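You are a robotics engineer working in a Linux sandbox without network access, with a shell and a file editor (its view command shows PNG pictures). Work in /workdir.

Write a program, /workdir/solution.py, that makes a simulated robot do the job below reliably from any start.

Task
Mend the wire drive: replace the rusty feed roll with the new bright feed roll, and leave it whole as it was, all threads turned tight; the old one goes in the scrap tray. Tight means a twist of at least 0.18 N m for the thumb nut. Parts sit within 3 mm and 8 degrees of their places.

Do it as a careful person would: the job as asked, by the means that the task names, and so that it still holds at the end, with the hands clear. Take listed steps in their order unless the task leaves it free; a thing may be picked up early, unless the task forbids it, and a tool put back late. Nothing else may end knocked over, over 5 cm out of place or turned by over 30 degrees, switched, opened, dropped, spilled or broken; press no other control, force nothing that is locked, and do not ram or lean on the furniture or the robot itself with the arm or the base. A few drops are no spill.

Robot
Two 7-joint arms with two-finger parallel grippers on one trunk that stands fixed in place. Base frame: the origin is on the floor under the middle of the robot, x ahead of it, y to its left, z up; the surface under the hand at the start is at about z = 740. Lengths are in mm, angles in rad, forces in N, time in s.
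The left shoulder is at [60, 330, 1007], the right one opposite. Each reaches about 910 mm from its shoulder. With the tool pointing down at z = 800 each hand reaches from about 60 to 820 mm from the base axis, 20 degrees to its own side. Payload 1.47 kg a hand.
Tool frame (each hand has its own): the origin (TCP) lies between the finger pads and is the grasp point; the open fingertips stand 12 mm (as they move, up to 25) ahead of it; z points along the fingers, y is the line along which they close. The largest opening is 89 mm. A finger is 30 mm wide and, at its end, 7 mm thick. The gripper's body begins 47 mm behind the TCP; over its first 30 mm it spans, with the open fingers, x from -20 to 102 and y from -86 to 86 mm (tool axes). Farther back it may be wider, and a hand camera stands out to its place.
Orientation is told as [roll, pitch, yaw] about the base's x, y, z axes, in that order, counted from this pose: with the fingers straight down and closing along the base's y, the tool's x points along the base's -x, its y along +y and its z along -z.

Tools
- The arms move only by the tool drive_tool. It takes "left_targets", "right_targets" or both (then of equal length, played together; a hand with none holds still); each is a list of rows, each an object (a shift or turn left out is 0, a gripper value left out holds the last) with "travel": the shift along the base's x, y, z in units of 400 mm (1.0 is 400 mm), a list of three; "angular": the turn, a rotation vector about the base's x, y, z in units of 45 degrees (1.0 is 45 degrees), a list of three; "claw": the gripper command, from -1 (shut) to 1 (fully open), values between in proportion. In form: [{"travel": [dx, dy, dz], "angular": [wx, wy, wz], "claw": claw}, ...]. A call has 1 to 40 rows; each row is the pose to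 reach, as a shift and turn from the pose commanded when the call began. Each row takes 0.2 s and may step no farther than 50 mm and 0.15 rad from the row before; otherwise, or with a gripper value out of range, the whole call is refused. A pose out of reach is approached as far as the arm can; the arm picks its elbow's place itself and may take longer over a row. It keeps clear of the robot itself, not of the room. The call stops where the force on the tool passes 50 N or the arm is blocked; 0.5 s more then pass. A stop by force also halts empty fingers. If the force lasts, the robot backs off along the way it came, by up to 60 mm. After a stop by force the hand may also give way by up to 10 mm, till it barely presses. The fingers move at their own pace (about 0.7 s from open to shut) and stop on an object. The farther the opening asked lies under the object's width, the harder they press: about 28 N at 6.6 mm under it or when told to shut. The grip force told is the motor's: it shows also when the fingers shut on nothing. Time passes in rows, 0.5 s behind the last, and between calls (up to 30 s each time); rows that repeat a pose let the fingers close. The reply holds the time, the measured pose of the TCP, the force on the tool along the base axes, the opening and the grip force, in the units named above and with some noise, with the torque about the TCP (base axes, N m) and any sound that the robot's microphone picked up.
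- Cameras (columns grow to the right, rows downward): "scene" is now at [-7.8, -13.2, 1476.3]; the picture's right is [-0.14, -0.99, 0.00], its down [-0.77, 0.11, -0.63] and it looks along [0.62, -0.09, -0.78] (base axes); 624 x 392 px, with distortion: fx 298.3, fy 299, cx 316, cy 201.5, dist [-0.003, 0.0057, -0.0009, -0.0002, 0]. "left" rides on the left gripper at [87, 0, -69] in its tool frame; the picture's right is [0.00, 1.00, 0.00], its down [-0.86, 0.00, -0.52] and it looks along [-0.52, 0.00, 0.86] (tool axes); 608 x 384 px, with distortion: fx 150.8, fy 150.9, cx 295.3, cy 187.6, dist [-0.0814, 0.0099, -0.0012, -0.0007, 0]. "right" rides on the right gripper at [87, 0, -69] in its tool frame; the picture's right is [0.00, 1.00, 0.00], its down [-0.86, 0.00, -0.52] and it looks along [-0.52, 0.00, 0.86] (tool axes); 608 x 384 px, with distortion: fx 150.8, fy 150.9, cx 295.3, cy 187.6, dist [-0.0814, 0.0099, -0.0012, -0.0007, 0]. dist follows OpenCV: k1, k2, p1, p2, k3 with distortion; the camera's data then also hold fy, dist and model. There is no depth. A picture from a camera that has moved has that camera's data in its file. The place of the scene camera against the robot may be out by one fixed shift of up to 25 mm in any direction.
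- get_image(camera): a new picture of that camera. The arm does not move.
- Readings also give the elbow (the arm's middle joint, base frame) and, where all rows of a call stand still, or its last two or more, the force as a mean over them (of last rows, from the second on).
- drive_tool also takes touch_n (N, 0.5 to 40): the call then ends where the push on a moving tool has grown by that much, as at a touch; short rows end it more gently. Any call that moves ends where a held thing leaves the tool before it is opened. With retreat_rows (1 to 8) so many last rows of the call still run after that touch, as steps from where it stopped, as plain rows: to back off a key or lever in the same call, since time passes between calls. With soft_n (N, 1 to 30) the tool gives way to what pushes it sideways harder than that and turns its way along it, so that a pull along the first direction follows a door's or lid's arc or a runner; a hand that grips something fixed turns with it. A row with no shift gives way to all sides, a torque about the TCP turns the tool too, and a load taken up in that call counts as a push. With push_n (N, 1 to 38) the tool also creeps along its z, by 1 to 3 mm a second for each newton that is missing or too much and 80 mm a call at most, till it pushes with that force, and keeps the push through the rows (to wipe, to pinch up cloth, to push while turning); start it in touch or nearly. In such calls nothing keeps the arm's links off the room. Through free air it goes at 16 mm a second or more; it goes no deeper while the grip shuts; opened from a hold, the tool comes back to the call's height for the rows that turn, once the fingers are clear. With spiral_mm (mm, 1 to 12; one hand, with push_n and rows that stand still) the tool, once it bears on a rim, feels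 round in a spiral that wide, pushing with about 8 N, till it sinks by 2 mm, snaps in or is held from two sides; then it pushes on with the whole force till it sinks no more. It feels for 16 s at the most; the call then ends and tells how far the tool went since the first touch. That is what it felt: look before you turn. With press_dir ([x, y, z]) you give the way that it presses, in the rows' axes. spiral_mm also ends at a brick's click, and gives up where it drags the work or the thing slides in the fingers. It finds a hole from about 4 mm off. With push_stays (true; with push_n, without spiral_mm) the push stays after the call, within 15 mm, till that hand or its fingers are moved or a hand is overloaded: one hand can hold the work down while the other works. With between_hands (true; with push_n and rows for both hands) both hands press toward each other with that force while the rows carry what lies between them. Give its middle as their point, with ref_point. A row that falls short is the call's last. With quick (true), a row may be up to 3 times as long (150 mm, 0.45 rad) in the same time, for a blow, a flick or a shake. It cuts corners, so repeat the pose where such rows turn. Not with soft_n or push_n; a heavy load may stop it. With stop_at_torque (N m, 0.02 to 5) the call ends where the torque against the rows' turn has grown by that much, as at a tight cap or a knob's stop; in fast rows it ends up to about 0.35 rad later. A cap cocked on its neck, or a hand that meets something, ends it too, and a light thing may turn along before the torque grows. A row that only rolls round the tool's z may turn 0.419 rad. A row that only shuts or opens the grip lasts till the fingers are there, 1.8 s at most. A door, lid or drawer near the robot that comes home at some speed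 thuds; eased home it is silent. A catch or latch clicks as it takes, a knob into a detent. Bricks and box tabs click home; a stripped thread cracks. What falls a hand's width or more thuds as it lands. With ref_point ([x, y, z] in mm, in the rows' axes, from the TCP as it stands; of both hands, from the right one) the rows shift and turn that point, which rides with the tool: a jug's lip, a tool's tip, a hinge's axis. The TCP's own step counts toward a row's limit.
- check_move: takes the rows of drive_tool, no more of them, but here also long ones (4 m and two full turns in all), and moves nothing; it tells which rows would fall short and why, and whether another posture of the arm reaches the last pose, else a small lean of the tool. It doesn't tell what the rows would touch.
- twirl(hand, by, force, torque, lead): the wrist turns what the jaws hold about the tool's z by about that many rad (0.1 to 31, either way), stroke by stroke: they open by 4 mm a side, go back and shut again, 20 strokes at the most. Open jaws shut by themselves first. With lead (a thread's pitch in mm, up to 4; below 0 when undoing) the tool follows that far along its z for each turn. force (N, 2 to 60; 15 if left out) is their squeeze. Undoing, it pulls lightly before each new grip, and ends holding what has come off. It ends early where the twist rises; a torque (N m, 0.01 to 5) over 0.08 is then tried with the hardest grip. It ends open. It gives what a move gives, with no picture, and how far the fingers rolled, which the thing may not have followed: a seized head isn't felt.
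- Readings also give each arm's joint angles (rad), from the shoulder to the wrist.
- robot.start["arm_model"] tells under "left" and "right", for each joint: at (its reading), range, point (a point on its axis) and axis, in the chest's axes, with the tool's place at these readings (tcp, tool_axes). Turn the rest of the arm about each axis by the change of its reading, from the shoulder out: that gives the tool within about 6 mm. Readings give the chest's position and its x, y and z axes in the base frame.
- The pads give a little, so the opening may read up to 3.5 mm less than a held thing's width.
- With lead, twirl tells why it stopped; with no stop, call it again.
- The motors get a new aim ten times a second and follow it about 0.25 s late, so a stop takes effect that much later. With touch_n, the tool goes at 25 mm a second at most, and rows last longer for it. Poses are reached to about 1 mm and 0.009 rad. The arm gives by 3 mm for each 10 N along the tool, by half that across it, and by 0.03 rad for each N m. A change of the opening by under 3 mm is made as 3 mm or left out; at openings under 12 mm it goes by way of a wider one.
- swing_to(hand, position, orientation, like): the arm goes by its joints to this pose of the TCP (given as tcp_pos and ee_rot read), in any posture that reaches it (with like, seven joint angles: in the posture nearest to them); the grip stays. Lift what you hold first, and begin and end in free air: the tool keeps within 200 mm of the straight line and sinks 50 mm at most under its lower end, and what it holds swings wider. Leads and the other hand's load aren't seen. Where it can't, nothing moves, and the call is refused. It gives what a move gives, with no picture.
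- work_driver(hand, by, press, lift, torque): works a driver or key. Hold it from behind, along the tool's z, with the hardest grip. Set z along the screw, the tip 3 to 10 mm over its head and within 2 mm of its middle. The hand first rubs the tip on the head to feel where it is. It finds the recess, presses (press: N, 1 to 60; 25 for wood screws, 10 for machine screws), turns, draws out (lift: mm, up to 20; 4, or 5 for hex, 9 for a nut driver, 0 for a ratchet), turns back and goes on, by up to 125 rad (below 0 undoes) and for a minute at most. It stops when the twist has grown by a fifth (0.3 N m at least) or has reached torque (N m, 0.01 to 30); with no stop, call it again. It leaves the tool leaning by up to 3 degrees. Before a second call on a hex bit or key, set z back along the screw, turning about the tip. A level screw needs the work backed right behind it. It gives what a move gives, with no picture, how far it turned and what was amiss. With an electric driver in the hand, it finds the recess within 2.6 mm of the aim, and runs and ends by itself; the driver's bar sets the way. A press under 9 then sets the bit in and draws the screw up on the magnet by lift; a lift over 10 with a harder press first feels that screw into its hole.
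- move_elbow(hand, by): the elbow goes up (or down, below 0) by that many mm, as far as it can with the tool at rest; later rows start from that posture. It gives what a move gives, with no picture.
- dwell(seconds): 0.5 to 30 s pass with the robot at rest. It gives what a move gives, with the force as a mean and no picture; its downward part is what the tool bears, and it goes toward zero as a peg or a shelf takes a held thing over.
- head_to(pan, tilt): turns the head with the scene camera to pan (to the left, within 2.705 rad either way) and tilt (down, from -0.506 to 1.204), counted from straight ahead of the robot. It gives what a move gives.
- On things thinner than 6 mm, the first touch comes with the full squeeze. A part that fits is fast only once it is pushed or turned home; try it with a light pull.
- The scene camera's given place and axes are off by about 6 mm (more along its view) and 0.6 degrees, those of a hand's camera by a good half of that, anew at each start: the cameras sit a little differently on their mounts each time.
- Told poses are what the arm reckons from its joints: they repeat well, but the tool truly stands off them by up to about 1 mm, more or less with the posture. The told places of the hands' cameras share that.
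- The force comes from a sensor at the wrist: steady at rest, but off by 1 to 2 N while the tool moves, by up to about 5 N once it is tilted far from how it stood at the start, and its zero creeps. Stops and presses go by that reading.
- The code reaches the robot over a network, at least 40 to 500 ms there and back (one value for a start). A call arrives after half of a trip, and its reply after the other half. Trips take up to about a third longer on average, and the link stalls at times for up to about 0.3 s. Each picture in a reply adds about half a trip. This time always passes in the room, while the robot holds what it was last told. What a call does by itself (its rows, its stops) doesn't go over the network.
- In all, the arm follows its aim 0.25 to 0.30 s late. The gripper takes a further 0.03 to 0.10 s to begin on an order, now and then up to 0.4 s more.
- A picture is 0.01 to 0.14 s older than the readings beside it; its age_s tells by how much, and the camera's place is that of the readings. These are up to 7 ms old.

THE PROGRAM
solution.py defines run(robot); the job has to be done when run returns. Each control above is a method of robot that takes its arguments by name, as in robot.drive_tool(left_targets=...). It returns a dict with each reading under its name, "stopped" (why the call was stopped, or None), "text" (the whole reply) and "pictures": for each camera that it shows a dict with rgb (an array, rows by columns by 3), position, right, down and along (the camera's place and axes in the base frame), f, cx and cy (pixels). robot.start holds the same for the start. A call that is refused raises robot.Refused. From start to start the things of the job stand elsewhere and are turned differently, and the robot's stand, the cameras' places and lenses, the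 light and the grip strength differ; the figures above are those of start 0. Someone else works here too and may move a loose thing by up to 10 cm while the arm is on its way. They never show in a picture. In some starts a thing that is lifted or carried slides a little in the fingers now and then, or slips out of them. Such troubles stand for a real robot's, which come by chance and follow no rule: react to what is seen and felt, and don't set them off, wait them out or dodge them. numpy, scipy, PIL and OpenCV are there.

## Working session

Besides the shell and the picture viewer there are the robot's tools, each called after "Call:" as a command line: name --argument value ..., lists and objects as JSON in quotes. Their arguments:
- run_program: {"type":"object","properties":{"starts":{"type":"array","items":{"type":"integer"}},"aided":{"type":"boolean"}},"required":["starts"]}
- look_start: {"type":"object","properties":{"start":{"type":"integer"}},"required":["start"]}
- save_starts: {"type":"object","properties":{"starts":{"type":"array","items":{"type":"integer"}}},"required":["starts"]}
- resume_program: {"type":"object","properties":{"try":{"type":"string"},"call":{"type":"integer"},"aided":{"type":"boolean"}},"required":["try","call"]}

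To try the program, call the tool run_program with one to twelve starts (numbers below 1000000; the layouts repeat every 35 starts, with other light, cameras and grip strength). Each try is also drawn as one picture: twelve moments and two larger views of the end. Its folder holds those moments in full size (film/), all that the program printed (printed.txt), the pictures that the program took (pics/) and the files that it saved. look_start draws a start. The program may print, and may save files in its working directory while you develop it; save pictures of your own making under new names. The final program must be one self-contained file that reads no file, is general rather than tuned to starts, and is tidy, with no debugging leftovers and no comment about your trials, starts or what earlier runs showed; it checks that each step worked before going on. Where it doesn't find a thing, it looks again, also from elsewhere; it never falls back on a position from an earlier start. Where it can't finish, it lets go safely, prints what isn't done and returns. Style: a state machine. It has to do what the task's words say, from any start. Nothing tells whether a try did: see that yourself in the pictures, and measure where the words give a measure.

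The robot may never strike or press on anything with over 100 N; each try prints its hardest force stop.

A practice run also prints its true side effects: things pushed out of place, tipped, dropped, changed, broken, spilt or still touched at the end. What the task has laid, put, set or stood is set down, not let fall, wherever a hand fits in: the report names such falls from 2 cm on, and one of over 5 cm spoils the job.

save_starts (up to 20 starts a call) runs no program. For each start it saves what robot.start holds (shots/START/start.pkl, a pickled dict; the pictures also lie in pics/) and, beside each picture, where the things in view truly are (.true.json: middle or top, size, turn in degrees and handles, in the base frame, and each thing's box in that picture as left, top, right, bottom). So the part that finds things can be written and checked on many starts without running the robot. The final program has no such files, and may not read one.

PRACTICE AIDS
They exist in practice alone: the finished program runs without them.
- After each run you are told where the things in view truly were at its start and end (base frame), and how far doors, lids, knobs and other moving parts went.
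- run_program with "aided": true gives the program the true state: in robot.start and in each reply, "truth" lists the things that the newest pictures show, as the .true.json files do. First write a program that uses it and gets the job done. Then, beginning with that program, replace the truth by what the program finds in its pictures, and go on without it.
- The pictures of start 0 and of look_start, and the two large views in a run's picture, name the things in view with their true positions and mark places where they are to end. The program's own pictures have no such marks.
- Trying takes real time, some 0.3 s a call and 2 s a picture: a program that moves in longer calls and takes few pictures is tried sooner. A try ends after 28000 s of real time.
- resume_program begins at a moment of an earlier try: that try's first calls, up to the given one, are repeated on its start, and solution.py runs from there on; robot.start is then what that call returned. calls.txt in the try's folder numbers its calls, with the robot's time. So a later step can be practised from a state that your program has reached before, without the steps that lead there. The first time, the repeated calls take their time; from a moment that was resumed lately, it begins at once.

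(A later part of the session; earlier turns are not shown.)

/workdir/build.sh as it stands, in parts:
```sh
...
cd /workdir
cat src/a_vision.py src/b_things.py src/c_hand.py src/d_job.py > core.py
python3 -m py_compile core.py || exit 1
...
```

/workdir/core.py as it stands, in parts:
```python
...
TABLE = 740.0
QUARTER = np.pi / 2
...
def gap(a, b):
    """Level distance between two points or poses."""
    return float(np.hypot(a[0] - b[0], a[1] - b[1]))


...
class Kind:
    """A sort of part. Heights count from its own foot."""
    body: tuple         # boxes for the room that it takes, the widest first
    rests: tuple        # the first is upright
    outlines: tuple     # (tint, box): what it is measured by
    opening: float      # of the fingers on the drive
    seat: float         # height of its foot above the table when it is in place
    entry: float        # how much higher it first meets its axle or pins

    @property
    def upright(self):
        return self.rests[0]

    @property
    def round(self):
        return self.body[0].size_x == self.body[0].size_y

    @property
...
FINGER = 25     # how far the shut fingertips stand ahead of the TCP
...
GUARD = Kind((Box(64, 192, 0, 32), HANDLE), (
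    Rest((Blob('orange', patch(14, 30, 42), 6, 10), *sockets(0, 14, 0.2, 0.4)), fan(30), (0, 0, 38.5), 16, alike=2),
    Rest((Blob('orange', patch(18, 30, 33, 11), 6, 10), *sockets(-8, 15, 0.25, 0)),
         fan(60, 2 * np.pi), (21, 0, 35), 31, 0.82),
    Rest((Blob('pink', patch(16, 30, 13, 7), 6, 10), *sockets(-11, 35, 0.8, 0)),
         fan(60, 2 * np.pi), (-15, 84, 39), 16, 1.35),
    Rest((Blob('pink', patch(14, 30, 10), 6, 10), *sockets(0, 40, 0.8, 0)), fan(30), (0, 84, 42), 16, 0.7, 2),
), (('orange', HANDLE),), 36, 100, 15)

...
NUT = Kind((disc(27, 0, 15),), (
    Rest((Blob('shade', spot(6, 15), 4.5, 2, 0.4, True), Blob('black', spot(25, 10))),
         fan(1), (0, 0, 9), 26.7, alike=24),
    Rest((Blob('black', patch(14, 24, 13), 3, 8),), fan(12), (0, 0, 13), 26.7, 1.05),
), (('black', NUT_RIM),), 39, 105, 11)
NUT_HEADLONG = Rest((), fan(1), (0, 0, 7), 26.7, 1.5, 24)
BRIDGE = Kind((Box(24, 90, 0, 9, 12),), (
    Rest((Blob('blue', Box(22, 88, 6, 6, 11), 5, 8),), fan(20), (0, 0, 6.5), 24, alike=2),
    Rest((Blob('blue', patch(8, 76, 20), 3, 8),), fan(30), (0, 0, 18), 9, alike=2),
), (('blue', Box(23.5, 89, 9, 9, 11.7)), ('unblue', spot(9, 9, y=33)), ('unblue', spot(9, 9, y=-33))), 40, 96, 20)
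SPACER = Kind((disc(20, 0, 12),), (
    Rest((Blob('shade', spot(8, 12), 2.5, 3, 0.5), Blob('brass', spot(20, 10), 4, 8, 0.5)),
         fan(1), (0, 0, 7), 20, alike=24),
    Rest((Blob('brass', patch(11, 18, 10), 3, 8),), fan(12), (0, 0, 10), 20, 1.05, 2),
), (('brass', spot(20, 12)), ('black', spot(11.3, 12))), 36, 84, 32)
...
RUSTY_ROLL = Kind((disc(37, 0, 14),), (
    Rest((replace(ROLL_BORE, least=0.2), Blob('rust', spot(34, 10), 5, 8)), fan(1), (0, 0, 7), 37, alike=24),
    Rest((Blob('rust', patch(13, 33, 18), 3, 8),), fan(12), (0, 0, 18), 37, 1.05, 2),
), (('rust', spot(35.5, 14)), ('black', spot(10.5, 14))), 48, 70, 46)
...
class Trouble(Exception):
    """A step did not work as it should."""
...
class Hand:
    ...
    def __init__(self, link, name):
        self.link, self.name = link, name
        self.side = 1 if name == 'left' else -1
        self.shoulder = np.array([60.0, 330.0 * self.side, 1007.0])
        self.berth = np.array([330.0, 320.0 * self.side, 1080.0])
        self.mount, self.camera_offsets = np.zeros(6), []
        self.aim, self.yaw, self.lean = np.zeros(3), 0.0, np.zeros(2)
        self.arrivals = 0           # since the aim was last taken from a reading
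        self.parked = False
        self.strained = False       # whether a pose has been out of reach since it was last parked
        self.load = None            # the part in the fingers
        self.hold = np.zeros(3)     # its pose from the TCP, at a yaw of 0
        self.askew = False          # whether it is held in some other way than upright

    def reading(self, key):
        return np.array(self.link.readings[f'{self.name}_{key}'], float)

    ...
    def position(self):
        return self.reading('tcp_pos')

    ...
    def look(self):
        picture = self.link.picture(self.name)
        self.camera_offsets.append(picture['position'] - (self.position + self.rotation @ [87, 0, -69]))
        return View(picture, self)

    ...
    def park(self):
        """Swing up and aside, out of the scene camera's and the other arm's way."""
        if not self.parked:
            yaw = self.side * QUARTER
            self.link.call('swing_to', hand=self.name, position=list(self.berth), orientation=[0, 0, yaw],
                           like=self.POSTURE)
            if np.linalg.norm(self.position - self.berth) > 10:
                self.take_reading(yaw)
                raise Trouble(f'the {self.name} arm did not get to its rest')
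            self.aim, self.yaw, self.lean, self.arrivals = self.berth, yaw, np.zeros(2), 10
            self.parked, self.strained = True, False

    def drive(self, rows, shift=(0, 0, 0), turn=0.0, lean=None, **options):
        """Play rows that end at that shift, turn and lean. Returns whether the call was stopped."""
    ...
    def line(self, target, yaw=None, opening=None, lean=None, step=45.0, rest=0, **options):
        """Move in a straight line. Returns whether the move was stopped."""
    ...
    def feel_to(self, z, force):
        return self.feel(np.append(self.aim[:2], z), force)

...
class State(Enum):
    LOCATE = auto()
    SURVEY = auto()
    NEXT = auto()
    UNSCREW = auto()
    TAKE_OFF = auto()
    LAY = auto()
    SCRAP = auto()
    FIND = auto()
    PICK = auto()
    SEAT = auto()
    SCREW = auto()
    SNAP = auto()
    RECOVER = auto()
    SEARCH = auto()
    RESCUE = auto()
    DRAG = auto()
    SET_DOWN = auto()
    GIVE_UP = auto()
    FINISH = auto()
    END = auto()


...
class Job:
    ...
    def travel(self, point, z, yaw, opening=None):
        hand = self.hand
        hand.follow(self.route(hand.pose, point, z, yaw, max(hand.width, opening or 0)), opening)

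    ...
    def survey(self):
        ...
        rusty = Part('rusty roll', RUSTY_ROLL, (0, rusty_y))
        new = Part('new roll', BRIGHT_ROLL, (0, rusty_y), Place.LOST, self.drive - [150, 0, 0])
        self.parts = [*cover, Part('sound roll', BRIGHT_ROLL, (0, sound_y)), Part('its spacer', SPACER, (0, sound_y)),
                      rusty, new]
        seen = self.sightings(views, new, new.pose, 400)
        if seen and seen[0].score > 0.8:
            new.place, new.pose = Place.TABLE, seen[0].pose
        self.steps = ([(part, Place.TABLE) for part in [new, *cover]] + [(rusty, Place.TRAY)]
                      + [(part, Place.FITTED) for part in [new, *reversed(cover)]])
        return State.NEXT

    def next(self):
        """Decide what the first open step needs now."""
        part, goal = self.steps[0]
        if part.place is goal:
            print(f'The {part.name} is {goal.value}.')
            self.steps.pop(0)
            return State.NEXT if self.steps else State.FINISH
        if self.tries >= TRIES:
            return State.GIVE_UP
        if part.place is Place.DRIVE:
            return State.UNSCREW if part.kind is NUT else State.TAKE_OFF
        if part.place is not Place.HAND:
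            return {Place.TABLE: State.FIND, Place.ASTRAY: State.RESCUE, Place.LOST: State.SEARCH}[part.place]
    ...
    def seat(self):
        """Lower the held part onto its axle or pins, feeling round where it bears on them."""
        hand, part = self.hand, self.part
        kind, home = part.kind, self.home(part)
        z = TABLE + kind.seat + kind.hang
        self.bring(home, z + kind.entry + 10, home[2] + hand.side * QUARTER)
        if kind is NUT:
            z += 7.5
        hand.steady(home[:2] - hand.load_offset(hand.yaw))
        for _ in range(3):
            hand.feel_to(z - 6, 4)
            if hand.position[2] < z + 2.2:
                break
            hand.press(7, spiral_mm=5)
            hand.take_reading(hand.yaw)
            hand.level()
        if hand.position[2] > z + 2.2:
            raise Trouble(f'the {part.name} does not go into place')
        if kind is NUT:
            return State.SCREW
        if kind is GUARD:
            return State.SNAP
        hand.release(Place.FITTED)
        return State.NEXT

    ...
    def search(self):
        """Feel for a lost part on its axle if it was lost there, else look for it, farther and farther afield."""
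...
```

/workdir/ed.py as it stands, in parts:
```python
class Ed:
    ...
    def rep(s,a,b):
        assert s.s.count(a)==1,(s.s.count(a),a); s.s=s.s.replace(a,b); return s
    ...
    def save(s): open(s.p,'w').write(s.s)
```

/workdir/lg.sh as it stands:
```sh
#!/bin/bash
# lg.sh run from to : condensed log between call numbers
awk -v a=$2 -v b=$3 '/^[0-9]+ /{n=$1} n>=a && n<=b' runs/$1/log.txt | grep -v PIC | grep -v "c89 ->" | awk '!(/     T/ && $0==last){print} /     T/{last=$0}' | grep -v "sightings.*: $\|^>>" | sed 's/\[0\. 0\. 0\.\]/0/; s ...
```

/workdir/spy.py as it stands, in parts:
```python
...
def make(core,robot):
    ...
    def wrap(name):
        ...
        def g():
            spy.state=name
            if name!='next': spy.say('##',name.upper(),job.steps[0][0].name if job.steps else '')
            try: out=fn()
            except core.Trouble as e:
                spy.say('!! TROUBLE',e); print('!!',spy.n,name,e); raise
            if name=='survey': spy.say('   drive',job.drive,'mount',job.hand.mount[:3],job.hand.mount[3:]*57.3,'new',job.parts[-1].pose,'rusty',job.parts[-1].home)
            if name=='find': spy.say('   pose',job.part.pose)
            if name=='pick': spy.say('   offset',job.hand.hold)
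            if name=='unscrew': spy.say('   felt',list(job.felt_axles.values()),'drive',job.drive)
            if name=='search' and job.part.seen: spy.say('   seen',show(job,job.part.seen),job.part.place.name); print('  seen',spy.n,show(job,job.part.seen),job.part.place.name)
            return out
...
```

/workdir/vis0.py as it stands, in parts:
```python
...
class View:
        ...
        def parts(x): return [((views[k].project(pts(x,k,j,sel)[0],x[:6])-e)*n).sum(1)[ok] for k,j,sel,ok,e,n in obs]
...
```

```bash
cd /workdir && grep -n "drive \[\|felt" runs/035_start1023/log.txt | cut -c1-220; W=230 ./lg.sh 035_start1023 178 262
```

```text
18:   drive [618.18  99.08   0.  ] mount [-2.83 -4.15 -3.64] [0.12 0.07 0.03] new [432.18 257.08   0.  ] rusty (0, -33.0)
87:   felt [array([618.4, 133.5])] drive [618.18  99.08   0.  ]
150:   felt [array([618.4, 133.5]), array([618.6,  67.5])] drive [618.5 100.5   0. ]
 T [('bright', [618.0, 133.0, 817.0], -90.0, 0), ('bright', [430.0, 257.0, 747.0], -45.0, 0), ('rusty ', [587.0, -161.0, 751.0], -90.0, 0)]
## FIND new roll
179 R t381 7r d[-166.7 -118.3 89.9] a-0.00 -> [419.8, -279.7, 959.6] [0.004, 0.0, -1.569] F [-0.1, -0.2, -0.1] Tz -0.02 w 48.4 j7 -1.6 
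180 R t383 swing_to -> [330.0, -319.8, 1079.9] [0.007, 0.003, -1.566] F [0.0, -0.2, 0.1] Tz -0.02 w 48.4 j7 -1.6 
181 L t385 10r d[ 102.2 -62.9 -258. ] a0.00 c58 -> [432.3, 256.8, 821.9] [0.0, -0.004, 1.573] F [0.0, 0.2, 0.5] Tz 0.0 w 58.5 j7 -1.4 
 sightings 0s: 1.52 r0 [-186, 157] y0 z0.0 | 0.56 r0 [-180, 135] y0 z0.0 | 0.53 r0 [-56, 109] y0 z0.0
 pose [432.18 257.08 0. ]
183 L t387 2r d[ 0. 0. -36.] a0.00 -> [432.2, 256.6, 786.0] [0.0, -0.004, 1.573] F [0.2, 0.0, 0.4] Tz -0.01 w 58.5 j7 -1.4 
184 L t388 5r d[ 0. 0. -19.] a0.00 touch_n=5 -> [432.4, 256.6, 766.9] [0.0, -0.004, 1.573] F [0.1, 0.3, 0.5] Tz 0.01 w 58.5 j7 -1.3 
185 L t390 1r d0 a0.00 c0 -> [432.2, 256.6, 767.1] [0.0, -0.004, 1.573] F [0.3, -0.3, 0.5] Tz 0.02 w 35.6 j7 -1.4 
 offset [ 0.48 0. -1.57]
## SEAT new roll
186 L t396 22r d[ 186.4 -190.1 126. ] a0.00 -> [619.4, 66.7, 892.9] [-0.002, -0.002, 1.573] F [-0.3, 0.5, -0.5] Tz 0.01 w 35.6 j7 -1.1 
187 L t396 2r d[-0.6 0.2 0. ] a0.00 -> [617.9, 66.9, 893.5] [-0.002, -0.002, 1.573] F [-0.2, 0.2, -0.6] Tz 0.02 w 35.6 j7 -1.1 
188 L t400 16r d[ 0. 0. -62.] a0.00 touch_n=4 -> [618.7, 66.7, 838.8] [-0.002, -0.002, 1.573] F [-0.2, 0.0, 0.7] Tz -0.01 w 35.6 j7 -1.1  16 (left hand): TOUCH
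189 L t402 1r d0 a0.00 c48 -> [618.7, 66.8, 838.8] [-0.002, -0.002, 1.573] F [-0.1, 0.2, 0.3] Tz 0.0 w 48.4 j7 -1.1 
## FIND spacer
190 L t405 12r d[-138.4 -162.6 -16.8] a0.52 c46 -> [479.9, -95.0, 822.0] [0.0, -0.003, 2.098] F [0.1, 0.2, 0.2] Tz -0.01 w 45.2 j7 -0.2 
 T [('brass ', [618.0, 133.0, 830.0], -90.0, 0), ('brass ', [478.0, -95.0, 746.0], -90.0, 0)]
 sightings 0s: 1.43 r0 [-139, -196] y0 z0.0
 pose [479.6 -95.4 0. ]
192 L t406 2r d[ -0.1 -0.1 -38. ] a0.00 -> [479.2, -95.5, 784.4] [0.0, -0.002, 2.098] F [0.1, 0.3, 0.8] Tz 0.01 w 45.2 j7 -0.2 
193 L t408 5r d[ 0. 0. -17.1] a0.00 touch_n=5 -> [479.5, -95.9, 767.7] [-0.002, -0.002, 2.098] F [-0.1, 0.3, 0.5] Tz 0.0 w 45.2 j7 -0.2 
194 L t409 1r d0 a0.00 c0 -> [479.8, -96.5, 768.8] [-0.002, 0.004, 2.096] F [-0.8, 0.3, 3.7] Tz -0.01 w 19.2 j7 -0.2 
 offset [ 0.38 0. -2.09]
## SEAT spacer
195 L t414 21r d[139.1 162.5 126. ] a-0.52 -> [618.6, 66.8, 893.6] [-0.005, -0.002, 1.576] F [0.0, 0.2, 0.3] Tz 0.0 w 19.2 j7 -1.0 
196 L t417 12r d[ 0. 0. -48.] a0.00 touch_n=4 -> [619.1, 66.4, 853.3] [-0.005, -0.004, 1.576] F [0.0, 0.3, 0.9] Tz 0.0 w 19.2 j7 -1.0  12 (left hand): TOUCH
197 L t434 3r d0 a0.00 push_n=7 spiral_mm=5 -> [617.8, 66.8, 853.3] [-0.019, 0.002, 1.559] F [10.9, -3.0, 4.9] Tz 0.0 w 18.7 j7 -1.0 the left tool went since the first touch: [-1.5, 0.5, 0.1]
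198 L t436 3r d[0. 0. 2.5] a0.00 -> [617.8, 66.9, 853.4] [-0.019, 0.002, 1.557] F [12.8, -4.0, 1.6] Tz -0.01 w 18.7 j7 -1.0 
199 L t436 1r d0 a0.00 -> [618.1, 66.8, 853.4] [-0.007, -0.002, 1.56] F [12.0, -2.3, 2.3] Tz -0.02 w 18.7 j7 -1.0 
200 L t438 3r d[ 0. 0. -8.4] a0.00 touch_n=4 -> [618.2, 66.9, 853.2] [-0.007, 0.0, 1.558] F [0.7, 0.3, 0.6] Tz -0.02 w 18.7 j7 -1.0  3 (left hand): TOUCH
201 L t455 3r d0 a0.00 push_n=7 spiral_mm=5 -> [618.9, 67.3, 853.4] [-0.005, 0.002, 1.56] F [-1.6, -0.6, 8.3] Tz -0.01 w 18.7 j7 -1.0 the left tool went since the first touch: [0.5, 0.5, 0.0]
202 L t456 3r d[0. 0. 4.8] a0.00 -> [618.6, 67.3, 853.5] [-0.002, 0.002, 1.56] F [1.9, -2.6, 1.0] Tz -0.01 w 18.7 j7 -1.0 
203 L t457 1r d0 a0.00 -> [618.6, 67.3, 853.5] [-0.002, 0.002, 1.56] F [2.1, -2.8, 1.3] Tz -0.01 w 18.7 j7 -1.0 
204 L t458 3r d[ 0. 0. -8.5] a0.00 touch_n=4 -> [618.6, 67.4, 853.4] [-0.005, 0.003, 1.559] F [0.7, -2.1, 0.5] Tz -0.01 w 18.7 j7 -1.0  3 (left hand): TOUCH
205 L t463 3r d0 a0.00 push_n=7 spiral_mm=5 -> [619.4, 67.0, 853.5] [0.005, -0.005, 1.56] F [-1.1, -0.1, 0.6] Tz 0.0 w 18.7 j7 -1.0 the left tool went since the first touch: [0.8, -0.3, 0.1] |  3 (left hand): it sank and bears aga
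206 L t464 1r d0 a0.00 -> [619.4, 66.9, 853.7] [0.003, -0.005, 1.56] F [-1.2, 0.7, 0.7] Tz -0.01 w 18.7 j7 -1.0 
!! TROUBLE the spacer does not go into place
## RECOVER spacer
207 L t468 15r d[ 0. 0. 56.5] a0.00 touch_n=15 -> [619.7, 66.0, 909.8] [0.003, -0.003, 1.559] F [-0.1, 0.1, 0.1] Tz 0.0 w 18.7 j7 -1.1 
## LAY spacer
208 L t473 20r d[-126.3 152.7 -118. ] a0.01 -> [493.5, 219.4, 791.3] [0.004, -0.003, 1.576] F [-0.3, 0.2, 0.3] Tz 0.0 w 18.7 j7 -1.2 
209 L t475 9r d[ 0. 0. -32.6] a0.00 touch_n=3 -> [494.0, 219.6, 768.1] [0.004, -0.003, 1.576] F [-0.3, 0.6, 0.7] Tz 0.0 w 18.7 j7 -1.2  9 (left hand): TOUCH
210 L t476 1r d0 a0.00 c36 -> [494.1, 219.6, 768.1] [0.004, -0.003, 1.576] F [-0.2, 0.4, 0.4] Tz 0.0 w 35.6 j7 -1.2 
## FIND spacer
211 L t479 10r d[ 0.7 0.4 53.9] a-0.26 c46 -> [494.1, 219.6, 822.1] [0.0, -0.004, 1.312] F [0.0, 0.2, 0.3] Tz 0.01 w 46.0 j7 -1.5 
 T [('brass ', [618.0, 133.0, 830.0], -90.0, 0), ('brass ', [493.0, 220.0, 746.0], -114.0, 0)]
 sightings 0s: 1.47 r0 [-125, 119] y-30 z0.0
 pose [494. 219.98 -0.52]
213 L t481 2r d[ -0. 0.1 -38. ] a0.00 -> [494.1, 219.4, 783.9] [0.0, -0.004, 1.312] F [0.1, 0.5, 0.6] Tz 0.01 w 45.5 j7 -1.5 
214 L t482 5r d[ 0. 0. -17.] a0.00 touch_n=5 -> [494.2, 219.7, 766.5] [0.0, -0.004, 1.312] F [0.2, 0.2, 0.3] Tz 0.0 w 45.5 j7 -1.5 
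215 L t484 1r d0 a0.00 c0 -> [495.1, 219.4, 768.0] [0.003, -0.002, 1.312] F [0.4, 0.6, 3.4] Tz 0.0 w 19.5 j7 -1.5 
 offset [ 0.22 0. -1.83]
## SEAT spacer
216 L t489 21r d[ 124.6 -152.6 126. ] a0.26 -> [619.5, 67.5, 892.8] [0.002, -0.002, 1.574] F [-0.2, 0.3, 0.0] Tz 0.01 w 19.5 j7 -1.0 
217 L t490 2r d[-0.6 -0.2 0. ] a0.00 -> [618.1, 67.6, 893.1] [0.002, -0.002, 1.574] F [-0.2, 0.5, 0.3] Tz 0.0 w 19.5 j7 -1.0 
218 L t493 12r d[ 0. 0. -48.] a0.00 touch_n=4 -> [618.9, 67.4, 853.5] [0.002, -0.002, 1.574] F [-0.3, 0.7, 1.1] Tz 0.0 w 19.5 j7 -1.0  12 (left hand): TOUCH
219 L t499 3r d0 a0.00 push_n=7 spiral_mm=5 -> [617.7, 67.2, 853.1] [-0.017, 0.005, 1.574] F [1.3, 0.4, 0.8] Tz 0.0 w 19.5 j7 -1.0 the left tool went since the first touch: [-0.8, 0.1, 0.1] |  3 (left hand): it sank and bears agai
220 L t500 1r d0 a0.00 -> [618.0, 67.2, 853.1] [0.003, 0.004, 1.576] F [3.2, -0.3, -0.3] Tz 0.0 w 19.5 j7 -1.0 
221 L t502 3r d[ 0. 0. -8.1] a0.00 touch_n=4 -> [618.0, 67.2, 853.0] [0.0, 0.004, 1.576] F [0.7, 0.5, 0.8] Tz 0.0 w 19.5 j7 -1.0  3 (left hand): TOUCH
222 L t503 1r d0 a0.00 c36 -> [617.6, 67.2, 852.7] [0.0, 0.004, 1.576] F [-0.1, 0.6, 0.2] Tz 0.0 w 35.6 j7 -1.0 
## FIND axle bridge
223 L t506 13r d[ 10.5 288.6 -31.5] a-0.00 c50 -> [627.4, 355.5, 821.0] [0.002, -0.002, 1.578] F [0.2, 0.1, 0.5] Tz 0.01 w 49.7 j7 -1.5 
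 T [('axle b', [627.0, 355.0, 744.0], -90.0, 0)]
 sightings 0s: 1.25 r0 [10, 255] y0 z0.0 | 0.41 r0 [-18, 285] y-90 z0.0
 pose [628.2 355.8 0. ]
225 L t508 2r d[ 0.4 0.2 -40.2] a0.00 -> [628.3, 356.1, 781.4] [0.002, -0.002, 1.578] F [0.0, 0.3, 0.0] Tz 0.0 w 49.7 j7 -1.5 
226 L t509 4r d[ 0. 0. -14.6] a0.00 touch_n=5 -> [628.1, 355.7, 766.9] [0.002, -0.002, 1.578] F [0.1, 0.5, 0.4] Tz -0.01 w 49.7 j7 -1.5 
227 L t510 1r d0 a0.00 c0 -> [628.8, 356.0, 768.9] [-0.004, -0.004, 1.578] F [1.0, 0.5, 3.2] Tz 0.0 w 23.9 j7 -1.5 
 offset [ 0.1 0. -1.57]
## SEAT axle bridge
228 L t516 26r d[ -9.7 -255.5 126. ] a0.00 -> [618.9, 99.9, 893.2] [0.002, 0.0, 1.576] F [0.1, 0.5, -0.4] Tz -0.01 w 23.9 j7 -1.1 
229 L t519 10r d[ 0. 0. -36.2] a0.00 touch_n=4 -> [619.4, 100.8, 865.3] [0.002, 0.0, 1.576] F [0.0, 0.4, 0.6] Tz 0.01 w 23.9 j7 -1.1  10 (left hand): TOUCH
230 L t525 3r d0 a0.00 push_n=7 spiral_mm=5 -> [617.3, 101.6, 865.2] [-0.014, 0.002, 1.571] F [1.0, -0.2, 0.6] Tz -0.04 w 23.9 j7 -1.1 the left tool went since the first touch: [-2.0, 0.8, 0.1] |  3 (left hand): it sank and bears 
231 L t526 1r d0 a-0.00 -> [617.5, 101.7, 865.1] [-0.003, 0.002, 1.571] F [2.8, -0.6, 0.6] Tz 0.0 w 23.9 j7 -1.1 
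232 L t528 3r d[ 0. 0. -8.7] a0.00 touch_n=4 -> [617.6, 101.7, 865.1] [0.0, 0.002, 1.571] F [1.0, -0.1, 0.9] Tz 0.01 w 23.9 j7 -1.1  3 (left hand): TOUCH
233 L t545 3r d0 a0.00 push_n=7 spiral_mm=5 -> [619.3, 101.7, 865.1] [0.005, 0.003, 1.581] F [-2.0, -1.3, 7.6] Tz 0.02 w 23.9 j7 -1.1 the left tool went since the first touch: [1.9, 0.1, -0.1]
234 L t546 3r d[0. 0. 4.2] a0.00 -> [619.0, 102.0, 865.1] [0.009, 0.004, 1.58] F [0.2, -2.3, 1.6] Tz -0.02 w 23.9 j7 -1.1 
235 L t547 1r d0 a0.00 -> [618.7, 101.8, 865.2] [0.0, 0.0, 1.578] F [1.2, -3.1, 0.2] Tz 0.01 w 23.9 j7 -1.1 
236 L t548 3r d[ 0. 0. -8.6] a0.00 touch_n=4 -> [618.7, 101.8, 865.1] [0.0, 0.004, 1.576] F [-0.3, -1.6, 0.8] Tz 0.01 w 23.9 j7 -1.1  2 (left hand): TOUCH
237 L t566 3r d0 a0.00 push_n=7 spiral_mm=5 -> [619.0, 99.7, 865.0] [-0.002, -0.007, 1.572] F [-2.9, 2.9, 10.6] Tz -0.05 w 23.9 j7 -1.1 the left tool went since the first touch: [-0.1, -2.2, -0.1]
238 L t567 3r d[0. 0. 6.1] a0.00 -> [618.1, 99.7, 865.0] [0.003, -0.009, 1.574] F [0.2, 2.6, 1.3] Tz 0.02 w 23.9 j7 -1.1 
239 L t568 1r d0 a0.00 -> [618.0, 99.8, 865.2] [0.0, -0.002, 1.574] F [1.6, 2.5, 1.0] Tz -0.05 w 23.9 j7 -1.1 
!! TROUBLE the axle bridge does not go into place
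## RECOVER axle bridge
240 L t571 12r d[ 0. -0. 45.] a0.00 touch_n=15 -> [617.6, 97.9, 909.7] [0.002, 0.003, 1.574] F [-0.4, 0.5, -0.3] Tz 0.0 w 23.9 j7 -1.1 
## LAY axle bridge
241 L t577 25r d[ 9.6 255.7 -118.5] a-0.00 -> [626.7, 353.3, 790.5] [-0.002, 0.002, 1.576] F [-0.3, 0.6, -0.2] Tz 0.0 w 23.9 j7 -1.5 
242 L t578 2r d[1. 2.1 1. ] a0.00 -> [628.2, 355.6, 792.0] [-0.002, 0.002, 1.576] F [-0.5, 0.0, -0.1] Tz 0.0 w 23.9 j7 -1.5 
243 L t580 9r d[ 0. 0. -33.2] a0.00 touch_n=3 -> [627.6, 356.1, 768.6] [-0.002, 0.0, 1.576] F [0.0, 0.2, 0.5] Tz 0.01 w 23.9 j7 -1.5  8 (left hand): TOUCH
244 L t582 1r d0 a0.00 c40 -> [628.0, 356.1, 768.6] [-0.002, 0.0, 1.576] F [-0.5, 0.3, 0.4] Tz 0.01 w 39.5 j7 -1.5 
## FIND axle bridge
245 L t583 3r d[-0.4 0.7 52.9] a-0.00 c50 -> [627.5, 356.6, 822.1] [-0.002, 0.007, 1.576] F [-0.2, 0.5, 0.6] Tz 0.0 w 49.7 j7 -1.5 
 sightings 0s: 1.24 r0 [9, 256] y0 z0.0 | 0.41 r0 [35, 288] y-81 z0.0 | 0.40 r0 [-17, 288] y81 z0.0
 pose [627.6 356.2 0. ]
247 L t584 2r d[ 0. -0.1 -40.7] a0.00 -> [627.6, 356.2, 780.9] [0.0, 0.007, 1.576] F [-0.2, 0.2, 0.3] Tz 0.01 w 49.7 j7 -1.5 
248 L t586 4r d[ 0. 0. -14.5] a0.00 touch_n=5 -> [627.7, 356.6, 766.6] [-0.002, 0.007, 1.576] F [-0.3, 0.2, 0.3] Tz 0.01 w 49.7 j7 -1.5 
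249 L t587 1r d0 a0.00 c0 -> [628.5, 356.6, 768.7] [-0.007, 0.005, 1.576] F [0.0, 0.5, 3.3] Tz 0.03 w 23.9 j7 -1.5 
 offset [-0.4 0. -1.57]
## SEAT axle bridge
250 L t593 26r d[ -9.1 -255.3 126. ] a0.00 -> [618.9, 101.1, 892.5] [0.0, 0.007, 1.574] F [-0.3, 0.3, -0.2] Tz 0.01 w 23.9 j7 -1.1 
251 L t596 9r d[ 0. 0. -36.] a0.00 touch_n=4 -> [619.2, 100.8, 865.2] [0.0, 0.007, 1.574] F [-0.6, 0.3, 1.0] Tz 0.01 w 23.9 j7 -1.1  9 (left hand): TOUCH
252 L t603 3r d0 a0.00 push_n=7 spiral_mm=5 -> [617.6, 101.8, 865.3] [-0.012, 0.009, 1.572] F [0.7, -0.4, 1.1] Tz -0.03 w 23.9 j7 -1.1 the left tool went since the first touch: [-2.0, 1.0, 0.0] |  3 (left hand): it sank and bears 
253 L t604 1r d0 a0.00 -> [617.7, 101.6, 865.5] [-0.004, 0.002, 1.572] F [0.8, -0.2, 1.2] Tz -0.01 w 23.9 j7 -1.1 
254 L t605 3r d[ 0. 0. -8.8] a0.00 touch_n=4 -> [617.9, 101.3, 865.4] [-0.004, 0.002, 1.572] F [0.2, 0.4, 1.0] Tz 0.01 w 23.9 j7 -1.1  3 (left hand): TOUCH
255 L t622 3r d0 a0.00 push_n=7 spiral_mm=5 -> [619.0, 102.2, 865.1] [0.004, 0.005, 1.573] F [-0.9, -0.6, 7.1] Tz 0.01 w 23.9 j7 -1.1 the left tool went since the first touch: [1.3, 1.0, -0.1]
256 L t624 3r d[0. 0. 3.8] a0.00 -> [618.9, 102.1, 865.2] [0.005, 0.003, 1.573] F [0.7, -1.4, 3.2] Tz 0.04 w 23.9 j7 -1.1 
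257 L t625 3r d[0. 0. 1.4] a0.00 -> [618.2, 102.1, 865.4] [0.005, 0.002, 1.573] F [2.3, -3.7, 0.2] Tz 0.06 w 23.9 j7 -1.1 
258 L t626 1r d0 a0.00 -> [618.2, 102.0, 865.5] [0.003, -0.002, 1.572] F [1.5, -3.2, 0.5] Tz 0.05 w 23.9 j7 -1.1 
259 L t627 3r d[ 0. 0. -8.9] a0.00 touch_n=4 -> [618.2, 102.0, 865.5] [0.005, 0.0, 1.572] F [0.7, -2.7, 1.0] Tz 0.02 w 23.9 j7 -1.1  2 (left hand): TOUCH
260 L t644 3r d0 a0.00 push_n=7 spiral_mm=5 -> [620.1, 101.5, 865.1] [0.019, -0.003, 1.571] F [-11.3, 1.7, 10.1] Tz 0.17 w 23.9 j7 -1.1 the left tool went since the first touch: [1.9, -0.7, -0.1]
261 L t646 3r d[0. 0. 5.7] a0.00 -> [620.1, 101.5, 865.1] [0.021, -0.003, 1.571] F [-5.6, -0.6, 2.4] Tz 0.17 w 23.9 j7 -1.1 
262 L t646 1r d0 a0.00 -> [619.9, 101.5, 865.1] [0.007, -0.005, 1.573] F [-6.9, -0.5, 1.3] Tz 0.1 w 23.9 j7 -1.1 
!! TROUBLE the axle bridge does not go into place
## RECOVER axle bridge
```

```bash
cd /workdir && cat > t35.py <<'E'
import re,glob,numpy as np,collections
from core import *
np.set_printoptions(precision=1,suppress=True,linewidth=220)
K={'guard':GUARD,'nut':NUT,'bridge':BRIDGE,'spacer':SPACER,'roll':RUSTY_ROLL}
pick=collections.defaultdict(list); take=collections.defaultdict(list); seat=collections.defaultdict(list); first=collections.defaultdict(list); per={}
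for f in sorted(glob.glob('runs/03[0125]_*/log.txt')):
    st=None; g=None; rows=[]; run=f.split('/')[1]; per[run]=[]
    blocks=re.split(r'^## ',open(f).read(),flags=re.M)[1:]
    for b in blocks:
        head=b.split('\n')[0].split(); 
        if len(head)<2: continue
        st,key=head[0],head[-1]; k=K[key]
        calls=[(l,[float(v) for v in re.search(r'-> \[(.*?)\]',l)[1].split(',')],[float(v) for v in re.search(r'F \[(.*?)\]',l)[1].split(',')]) for l in b.split('\n') if '->' in l]
        ok='TROUBLE' not in b
        if st=='PICK' and ok:
            l,p,F=calls[-1]; g=p[2]-740-k.hang; pick[key].append((g,F[2])); per[run].append((key[0],round(p[2]-740,1),F[2]))
        if st in('TAKE_OFF',) and ok:
            l,p,F=[c for c in calls if ' c0 ' in c[0]][0]; g=p[2]-740-k.hang-k.seat; take[key].append((g,F[2]))
        if st=='SEAT' and 'left the fingers' not in b and calls:
            z=calls[-1][1][2]-740-k.hang-k.seat
            t=[c for c in calls if 'touch_n' in c[0]]
            seat[key].append((z,z-g,ok,run))
            if t: first[key].append(t[0][1][2]-740-k.hang-k.seat-g)
for key in K:
    print('==',key)
    print(' pick dz',np.percentile([a for a,b in pick[key]],[0,10,50,90,100]),'F',np.percentile([b for a,b in pick[key]],[0,10,50,90,100]))
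    if take[key]: print(' take dz',np.percentile([a for a,b in take[key]],[0,10,50,90,100]),'F',np.percentile([b for a,b in take[key]],[0,10,50,90,100]))
    s=[x for x in seat[key] if x[2]]
    print(' seat ok abs',np.percentile([x[0] for x in s],[0,10,50,90,100]),'rel',np.percentile([x[1] for x in s],[0,10,50,90,100]))
    print(' seat bad',[(round(x[0],1),round(x[1],1),x[3][9:]) for x in seat[key] if not x[2]])
    print(' first',np.sort(first[key]))
for r,v in per.items(): print(r,[x for x in v if x[0] in 'sb' ][:3])
E
python3 t35.py; W=200 ./lg.sh 035_start1023 140 172
```

```text
== guard
 pick dz [-0.5 -0.3  0.1  0.4  0.6] F [-0.7 -0.4  0.1  0.9  1.5]
 take dz [-0.4 -0.3  0.   0.3  0.7] F [-0.2 -0.1  0.1  0.4  1.9]
 seat ok abs [0.9 1.  1.6 2.  2.1] rel [0.6 1.1 1.4 1.8 2. ]
 seat bad [(6.5, 6.5, '154')]
 first [ 1.1  1.1  1.2  1.2  1.2  1.2  1.3  1.3  1.3  1.3  1.4  1.4  1.4  1.4  1.4  1.4  1.5  1.5  1.5  1.5  1.6  1.6  1.6  1.7  1.7  1.7  1.7  1.7  1.8  1.9  1.9  1.9  2.   6.5 11.1 11.4]
== nut
 pick dz [-0.7 -0.4  0.   0.3  0.6] F [-0.7 -0.3  0.1  0.5  0.9]
 seat ok abs [6.1 7.4 7.8 8.2 9.4] rel [6.5 7.6 7.8 8.1 9.3]
 seat bad []
 first [ 7.2  7.3  7.4  7.4  7.5  7.6  7.6  7.6  7.6  7.6  7.6  7.6  7.7  7.7  7.7  7.7  7.7  7.7  7.7  7.7  7.7  7.7  7.8  7.8  7.8  7.8  7.8  7.8  7.8  7.8  7.8  7.8  7.8  7.8  7.8  7.9  7.9  7.9  7.9  7.9  7.9  7.9  7.9
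  7.9  7.9  7.9  7.9  7.9  8.   8.   8.   8.   8.   8.   8.   8.   8.   8.1  8.1  8.1  8.1  8.1  8.1  8.1  8.2  8.3  9.3 10.2 11.9 12.3]
== bridge
 pick dz [-0.8 -0.3  0.1  2.3  2.6] F [-0.5 -0.3  0.3  4.   4.9]
 take dz [-0.6 -0.4 -0.1  0.2  0.3] F [-0.5 -0.2  0.2  0.5  0.7]
 seat ok abs [-0.3  0.1  0.5  1.   1.7] rel [0.  0.3 0.6 0.7 1.7]
 seat bad [(3.5, 3.8, '154'), (2.7, 0.3, '1023'), (2.6, 0.4, '1023'), (2.8, 0.6, '1023'), (3.0, 0.7, '1023'), (2.8, 0.5, '1023'), (2.6, 0.4, '1023'), (2.8, 0.5, '1023'), (2.7, 0.3, '1023'), (2.6, 0.4, '1023'), (2.3, 0.2, '1023'), (3.3, 0.7, '1023'), (2.8, 0.2, '1023'), (2.8, 0.5, '1023'), (2.3, 0.2, '1023')]
 first [0.1 0.3 0.3 0.3 0.3 0.4 0.4 0.4 0.4 0.4 0.4 0.4 0.4 0.4 0.5 0.5 0.5 0.5 0.5 0.5 0.5 0.5 0.5 0.5 0.5 0.5 0.5 0.6 0.6 0.6 0.6 0.6 0.6 0.6 0.7 0.7 0.7 0.7 0.7 0.7 0.7 0.7 0.7 0.8 0.8 0.8 0.9 1.6 1.8 3.7]
== spacer
 pick dz [-0.5 -0.4 -0.2  0.2  1.8] F [-0.8 -0.3  0.1  0.7  3.7]
 take dz [-0.5 -0.4 -0.1  0.1  2.3] F [-0.7 -0.3  0.1  0.6  4.1]
 seat ok abs [-0.5 -0.1  0.2  0.6  1.7] rel [-0.2  0.1  0.4  0.6  0.7]
 seat bad [(2.7, 0.9, '1023')]
 first [-0.2  0.1  0.1  0.1  0.2  0.2  0.3  0.3  0.3  0.3  0.3  0.4  0.4  0.4  0.5  0.5  0.5  0.5  0.5  0.5  0.5  0.5  0.5  0.5  0.6  0.6  0.6  0.6  0.6  0.6  0.6  0.6  0.7  0.7  0.7  1.5 11.4]
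== roll
 pick dz [-0.7 -0.5  0.1  0.4  0.8] F [-0.6 -0.3  0.2  0.7  4.9]
 take dz [-0.5 -0.2  0.   0.3  0.8] F [-0.3 -0.3  0.1  0.5  0.8]
 seat ok abs [-0.7  0.   0.4  0.9  1.9] rel [-0.6  0.1  0.5  0.8  2.1]
 seat bad []
 first [0.1 0.1 0.2 0.3 0.3 0.3 0.3 0.3 0.3 0.3 0.4 0.4 0.4 0.4 0.4 0.5 0.5 0.5 0.5 0.6 0.6 0.6 0.7 0.7 0.7 0.7 0.8 0.8 0.8 0.8 0.8 0.9 1.7 4.4 5.5 8.6]
030_start140 [('s', 26.7, -0.1), ('b', 26.7, -0.1)]
030_start141 [('s', 26.5, -0.1), ('b', 26.6, 0.0)]
030_start142 [('s', 26.8, -0.1), ('b', 26.5, 0.6)]
030_start143 [('s', 26.8, 0.6), ('b', 26.7, 0.4)]
030_start144 [('s', 26.6, -0.2), ('b', 26.9, 0.0)]
030_start145 [('s', 27.1, 0.1), ('b', 26.5, -0.1)]
030_start146 [('s', 26.8, 0.3), ('b', 26.4, 0.4)]
030_start147 [('s', 26.5, -0.1), ('b', 26.5, 0.2)]
030_start148 [('s', 26.9, 0.3), ('b', 26.2, 0.2)]
030_start149 [('s', 27.1, 0.2), ('b', 26.7, 0.4)]
030_start150 [('s', 27.0, -0.8), ('b', 26.6, -0.5)]
030_start151 [('s', 26.8, -0.1), ('b', 26.0, 0.0)]
031_start152 [('s', 26.7, 0.4), ('b', 26.3, 0.3)]
031_start153 [('s', 26.7, 0.0), ('b', 26.5, -0.1)]
031_start154 [('s', 27.2, 0.3), ('b', 26.2, 0.3), ('b', 26.2, 0.1)]
031_start155 [('s', 26.8, -0.4), ('b', 25.7, -0.2)]
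031_start156 [('s', 27.0, -0.1), ('s', 26.9, -0.1), ('b', 26.2, -0.1)]
031_start157 [('s', 26.6, -0.3), ('b', 26.9, -0.4)]
031_start158 [('s', 27.0, 0.7), ('s', 26.8, 0.9), ('b', 26.5, 0.9)]
031_start159 [('s', 26.8, -0.2), ('b', 26.1, -0.1)]
031_start160 [('s', 26.7, 0.1), ('b', 26.3, -0.2)]
031_start161 [('s', 27.2, -0.2), ('b', 26.4, -0.4)]
031_start162 [('s', 26.6, 0.3), ('b', 26.9, 0.3)]
031_start163 [('s', 26.9, 0.0), ('b', 26.8, -0.2)]
032_start164 [('s', 27.4, 0.1), ('b', 26.4, 0.2)]
032_start165 [('s', 27.0, 0.6), ('b', 26.8, 0.7), ('b', 26.4, 0.6)]
032_start166 [('s', 26.5, 0.1), ('b', 26.2, 0.3)]
032_start167 [('s', 26.8, 0.3), ('b', 26.5, -0.2)]
032_start168 [('s', 27.1, -0.3), ('b', 26.8, -0.3), ('b', 26.0, -0.3)]
032_start169 [('s', 26.8, 0.5), ('b', 26.8, 0.3)]
032_start170 [('s', 26.7, 0.5), ('b', 26.5, 0.6)]
032_start171 [('s', 27.1, -0.3), ('b', 26.5, -0.4)]
032_start172 [('s', 27.0, 0.4), ('b', 26.7, 0.0)]
032_start173 [('s', 26.7, 0.1), ('b', 26.2, -0.1)]
032_start174 [('s', 26.7, 0.7), ('b', 26.6, 0.4)]
032_start189 []
035_start1023 [('s', 28.8, 3.7), ('s', 28.0, 3.4), ('b', 28.9, 3.2)]
140 L t289 21r d[-73.9 300. 192. ] a-3.63 -> [419.9, 280.3, 960.0] [-0.002, 0.004, 1.571] F [0.3, 0.4, 0.5] Tz 0.0 w 38.7 j7 -0.6 
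141 L t292 swing_to -> [330.5, 319.8, 1079.8] [0.0, 0.0, 1.571] F [0.1, 0.6, 0.5] Tz 0.0 w 38.7 j7 -1.5 
142 L t295 13r d[ 288.5 -219.5 -190. ] a0.00 c40 -> [618.4, 99.9, 889.8] [0.0, -0.002, 1.571] F [0.2, 0.1, 0.7] Tz 0.0 w 38.5 j7 -1.1 
143 L t297 7r d[ 0. 0. -27.5] a0.00 touch_n=6 -> [618.3, 100.7, 862.5] [0.0, -0.002, 1.571] F [0.1, 0.1, 0.4] Tz -0.01 w 38.5 j7 -1.1 
144 L t298 1r d0 a0.00 c0 -> [618.3, 100.8, 862.3] [0.0, -0.002, 1.571] F [-0.1, 0.5, 0.3] Tz -0.01 w 23.9 j7 -1.1 
145 L t300 7r d[ 0. 0. 26.] a0.00 touch_n=15 -> [618.7, 100.0, 888.5] [0.0, 0.0, 1.571] F [0.3, 0.1, -0.1] Tz 0.0 w 23.9 j7 -1.1 
## LAY axle bridge
146 L t307 25r d[ 9.2 255. -97. ] a0.00 -> [627.5, 355.7, 791.2] [0.0, -0.003, 1.571] F [0.1, 0.4, -0.4] Tz -0.01 w 23.9 j7 -1.6 
147 L t309 9r d[ 0. 0. -33.] a0.00 touch_n=3 -> [628.2, 355.8, 768.7] [0.0, -0.003, 1.573] F [0.3, 0.1, 1.0] Tz 0.0 w 23.9 j7 -1.6  8 (left hand): TOUCH
148 L t310 1r d0 a0.00 c40 -> [628.2, 355.8, 768.6] [0.0, -0.003, 1.573] F [0.0, 0.2, 0.3] Tz 0.0 w 40.3 j7 -1.6 
## TAKE_OFF spacer
149 L t314 14r d[ -9.1 -288. 121.3] a0.00 c36 -> [618.3, 67.4, 889.8] [0.0, 0.0, 1.572] F [0.1, 0.2, 0.6] Tz 0.0 w 36.4 j7 -1.0 
150 L t316 10r d[ 0. 0. -39.] a0.00 touch_n=6 -> [619.1, 67.2, 851.4] [0.0, 0.0, 1.572] F [0.3, 0.0, 1.2] Tz 0.0 w 36.4 j7 -1.0 
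151 L t318 1r d0 a0.00 c0 -> [618.8, 67.0, 853.3] [-0.002, 0.0, 1.572] F [-0.8, 0.7, 4.1] Tz -0.01 w 20.0 j7 -1.0 
152 L t320 10r d[ 0. 0. 38.] a0.00 touch_n=15 -> [618.6, 67.2, 889.4] [0.0, 0.0, 1.572] F [0.2, 0.1, -0.1] Tz -0.02 w 20.0 j7 -1.0 
## LAY spacer
153 L t326 21r d[-139.4 -162.4 -97. ] a0.00 -> [478.9, -94.8, 792.0] [0.002, 0.002, 1.572] F [0.2, 0.1, 0.1] Tz 0.0 w 20.0 j7 -0.6 
154 L t328 9r d[ 0. 0. -33.] a0.00 touch_n=3 -> [479.6, -95.4, 768.8] [0.0, 0.002, 1.572] F [0.3, -0.3, 0.7] Tz -0.01 w 20.0 j7 -0.6  8 (left hand): TOUCH
155 L t329 1r d0 a0.00 c36 -> [479.6, -95.4, 768.8] [0.002, 0.002, 1.572] F [0.1, 0.1, 0.3] Tz -0.01 w 35.9 j7 -0.6 
## TAKE_OFF rusty roll
156 L t332 12r d[139.5 162.4 121.2] a0.00 c48 -> [619.1, 67.6, 890.4] [0.0, -0.002, 1.57] F [0.2, 0.1, 0.6] Tz -0.01 w 48.1 j7 -1.0 
157 L t336 14r d[ 0. 0. -53.1] a0.00 touch_n=6 -> [618.4, 67.2, 837.3] [0.002, -0.004, 1.571] F [0.2, 0.3, 0.3] Tz 0.0 w 48.1 j7 -1.0 
158 L t337 1r d0 a0.00 c0 -> [618.4, 67.3, 837.2] [0.0, -0.002, 1.571] F [0.3, 0.3, 0.4] Tz -0.01 w 36.9 j7 -1.0 
159 L t340 13r d[ 0. 0. 52.] a0.00 touch_n=15 -> [618.7, 67.5, 889.1] [0.0, -0.002, 1.571] F [0.1, 0.5, -0.7] Tz -0.01 w 36.9 j7 -1.0 
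## LAY rusty roll
160 L t346 24r d[-350. -28.1 -97. ] a0.00 -> [268.3, 39.1, 791.8] [0.002, -0.002, 1.573] F [0.2, 0.2, -0.6] Tz 0.01 w 36.9 j7 -0.6 
161 L t349 9r d[ 0. 0. -33.] a0.00 touch_n=3 -> [268.8, 39.6, 766.4] [0.0, -0.002, 1.573] F [0.0, 0.5, 0.5] Tz 0.0 w 36.9 j7 -0.6  9 (left hand): TOUCH
162 L t350 1r d0 a0.00 c48 -> [268.8, 39.6, 766.3] [0.0, -0.002, 1.573] F [0.1, 0.4, 0.6] Tz -0.01 w 48.4 j7 -0.6 
## FIND rusty roll
163 L t353 12r d[151.4 240.6 193.6] a-0.00 -> [420.0, 280.5, 959.8] [0.0, -0.002, 1.573] F [0.2, 0.0, 0.2] Tz 0.0 w 48.4 j7 -1.4 
164 L t354 swing_to -> [330.1, 320.0, 1079.9] [-0.005, 0.0, 1.573] F [0.1, 0.4, 0.4] Tz -0.01 w 48.4 j7 -1.5 
165 R t358 13r d[ -61.2 359.6 -258. ] a0.00 c58 -> [268.7, 39.8, 821.9] [0.002, 0.0, -1.569] F [0.0, -0.7, -0.4] Tz -0.01 w 58.0 j7 -0.4 
 T [('bright', [618.0, 133.0, 817.0], -90.0, 0), ('bright', [430.0, 257.0, 747.0], -45.0, 0), ('rusty ', [267.0, 39.0, 747.0], -90.0, 0)]
 sightings 0s: 1.20 r0 [-352, -61] y0 z0.0
 pose [266.43 38.78 0. ]
167 R t359 2r d[ -2.4 -0.8 -36. ] a0.00 -> [266.3, 38.8, 785.8] [0.002, -0.002, -1.569] F [-0.3, -0.6, -0.1] Tz -0.02 w 58.0 j7 -0.3 
168 R t361 5r d[ 0. 0. -19.] a0.00 touch_n=5 -> [266.4, 38.9, 766.5] [0.002, 0.0, -1.569] F [0.1, -0.4, 0.0] Tz -0.01 w 58.0 j7 -0.2 
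169 R t363 1r d0 a0.00 c0 -> [266.3, 38.7, 766.6] [0.004, 0.0, -1.569] F [0.0, -0.3, 0.0] Tz -0.02 w 36.9 j7 -0.2 
 offset [0.12 0. 1.57]
## SCRAP rusty roll
170 R t368 22r d[ 339.6 -182.7 133. ] a0.00 -> [606.0, -143.0, 900.1] [0.002, 0.0, -1.569] F [0.0, -0.5, -1.4] Tz -0.02 w 36.9 j7 -1.0 
 T [('bright', [618.0, 133.0, 817.0], -90.0, 0), ('bright', [430.0, 257.0, 747.0], -45.0, 0), ('rusty ', [606.0, -143.0, 880.0], -90.0, 0)]
## SCRAP rusty roll
172 R t371 12r d[-19. -18. 0.] a0.00 -> [586.9, -161.5, 900.1] [0.002, 0.0, -1.569] F [0.0, -0.5, -1.4] Tz -0.02 w 36.9 j7 -1.1 
```

```bash
cd /workdir && cat > e5.py <<'E'
from ed import Ed
Ed('b_things.py').rep("""    entry: float        # how much higher it first meets its axle or pins
""","""    entry: float        # how much higher it first meets its axle or pins
    proud: float = 0.0  # how much higher it rests there until it is screwed or snapped home
""").rep("36, 100, 15)","36, 100, 15, 1.2)").rep("39, 105, 11)","39, 105, 11, 7.5)").save()
Ed('c_hand.py').rep("""        self.mount, self.camera_offsets = np.zeros(6), []
""","""        self.mount, self.camera_offsets = np.zeros(6), []
        self.offset = np.zeros(3)   # how far the TCP's told place lies off
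""").rep("return self.reading('tcp_pos')","return self.reading('tcp_pos') - self.offset").rep(
"picture['position'] - (self.position + self.rotation @ [87, 0, -69])","picture['position'] - (self.reading('tcp_pos') + self.rotation @ [87, 0, -69])").rep(
"""position=list(self.berth), orientation=[0, 0, yaw],
                           like=self.POSTURE)""","""position=list(self.berth + self.offset),
                           orientation=[0, 0, yaw], like=self.POSTURE)""").save()
Ed('d_job.py').rep("""    SURVEY = auto()
""","""    SURVEY = auto()
    GAUGE = auto()
""").rep("""for part in [new, *reversed(cover)]])
        return State.NEXT
""","""for part in [new, *reversed(cover)]])
        return State.GAUGE

    def gauge(self):
        \"\"\"Touch the guard's handle with the shut fingertips, to learn how far their told height is off.\"\"\"
        hand, home = self.hand, self.home(self.guard)
        z = TABLE + GUARD.seat + GUARD.height + FINGER
        self.travel(home, z + 18, home[2] + hand.side * QUARTER, 0)
        if not hand.feel_to(z - 12, 3) or abs(hand.position[2] - z) > 8:
            raise Trouble('the fingertips did not meet the handle where they should')
        offset = np.array([0, 0, hand.position[2] - z])
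        hand.offset, hand.aim = offset, hand.aim - offset
        hand.line(hand.aim + [0, 0, 9])
        return State.NEXT
""").rep("""        if kind is NUT:
            z += 7.5
""","""        z += kind.proud
""").rep("""        if hand.position[2] > z + 2.2:
            raise""","""        if hand.position[2] > z + 4.5:
            raise""").save()
E
python3 e5.py && sed -i "s/            if name=='find':/            if name=='gauge': spy.say('   offset',job.hand.offset); print('gauge',job.hand.name,job.hand.offset[2].round(1),'mount',job.hand.mount[:3])\n&/" spy.py && ./build.sh dev && cat > gauge.py <<'E'
import sys; sys.path.insert(0,'/workdir')
import core, spy, numpy as np
from core import *
def run(robot):
    def prepare(sp,job):
        def mynext():
            hand=job.hand; out=[]
            for rel,op in (((-170,-150*hand.side),0),((-170,-150*hand.side),22),((-280,120*hand.side),22),((0,170*hand.side),22)):
                p=job.drive[:2]+rel
                if gap(p,job.parts[-1].pose)<60: out.append(None); continue
                job.travel(p,TABLE+45,hand.side*QUARTER,op); hand.feel_to(TABLE+12,3); out.append(round(float(hand.position[2]-TABLE),1)); hand.line(hand.aim+[0,0,20])
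            print('table',out); job.steps.clear(); return State.FINISH
        job.next=mynext
    spy.run(core,robot,prepare)
E
cp gauge.py solution.py
```

```text
(no output)
```

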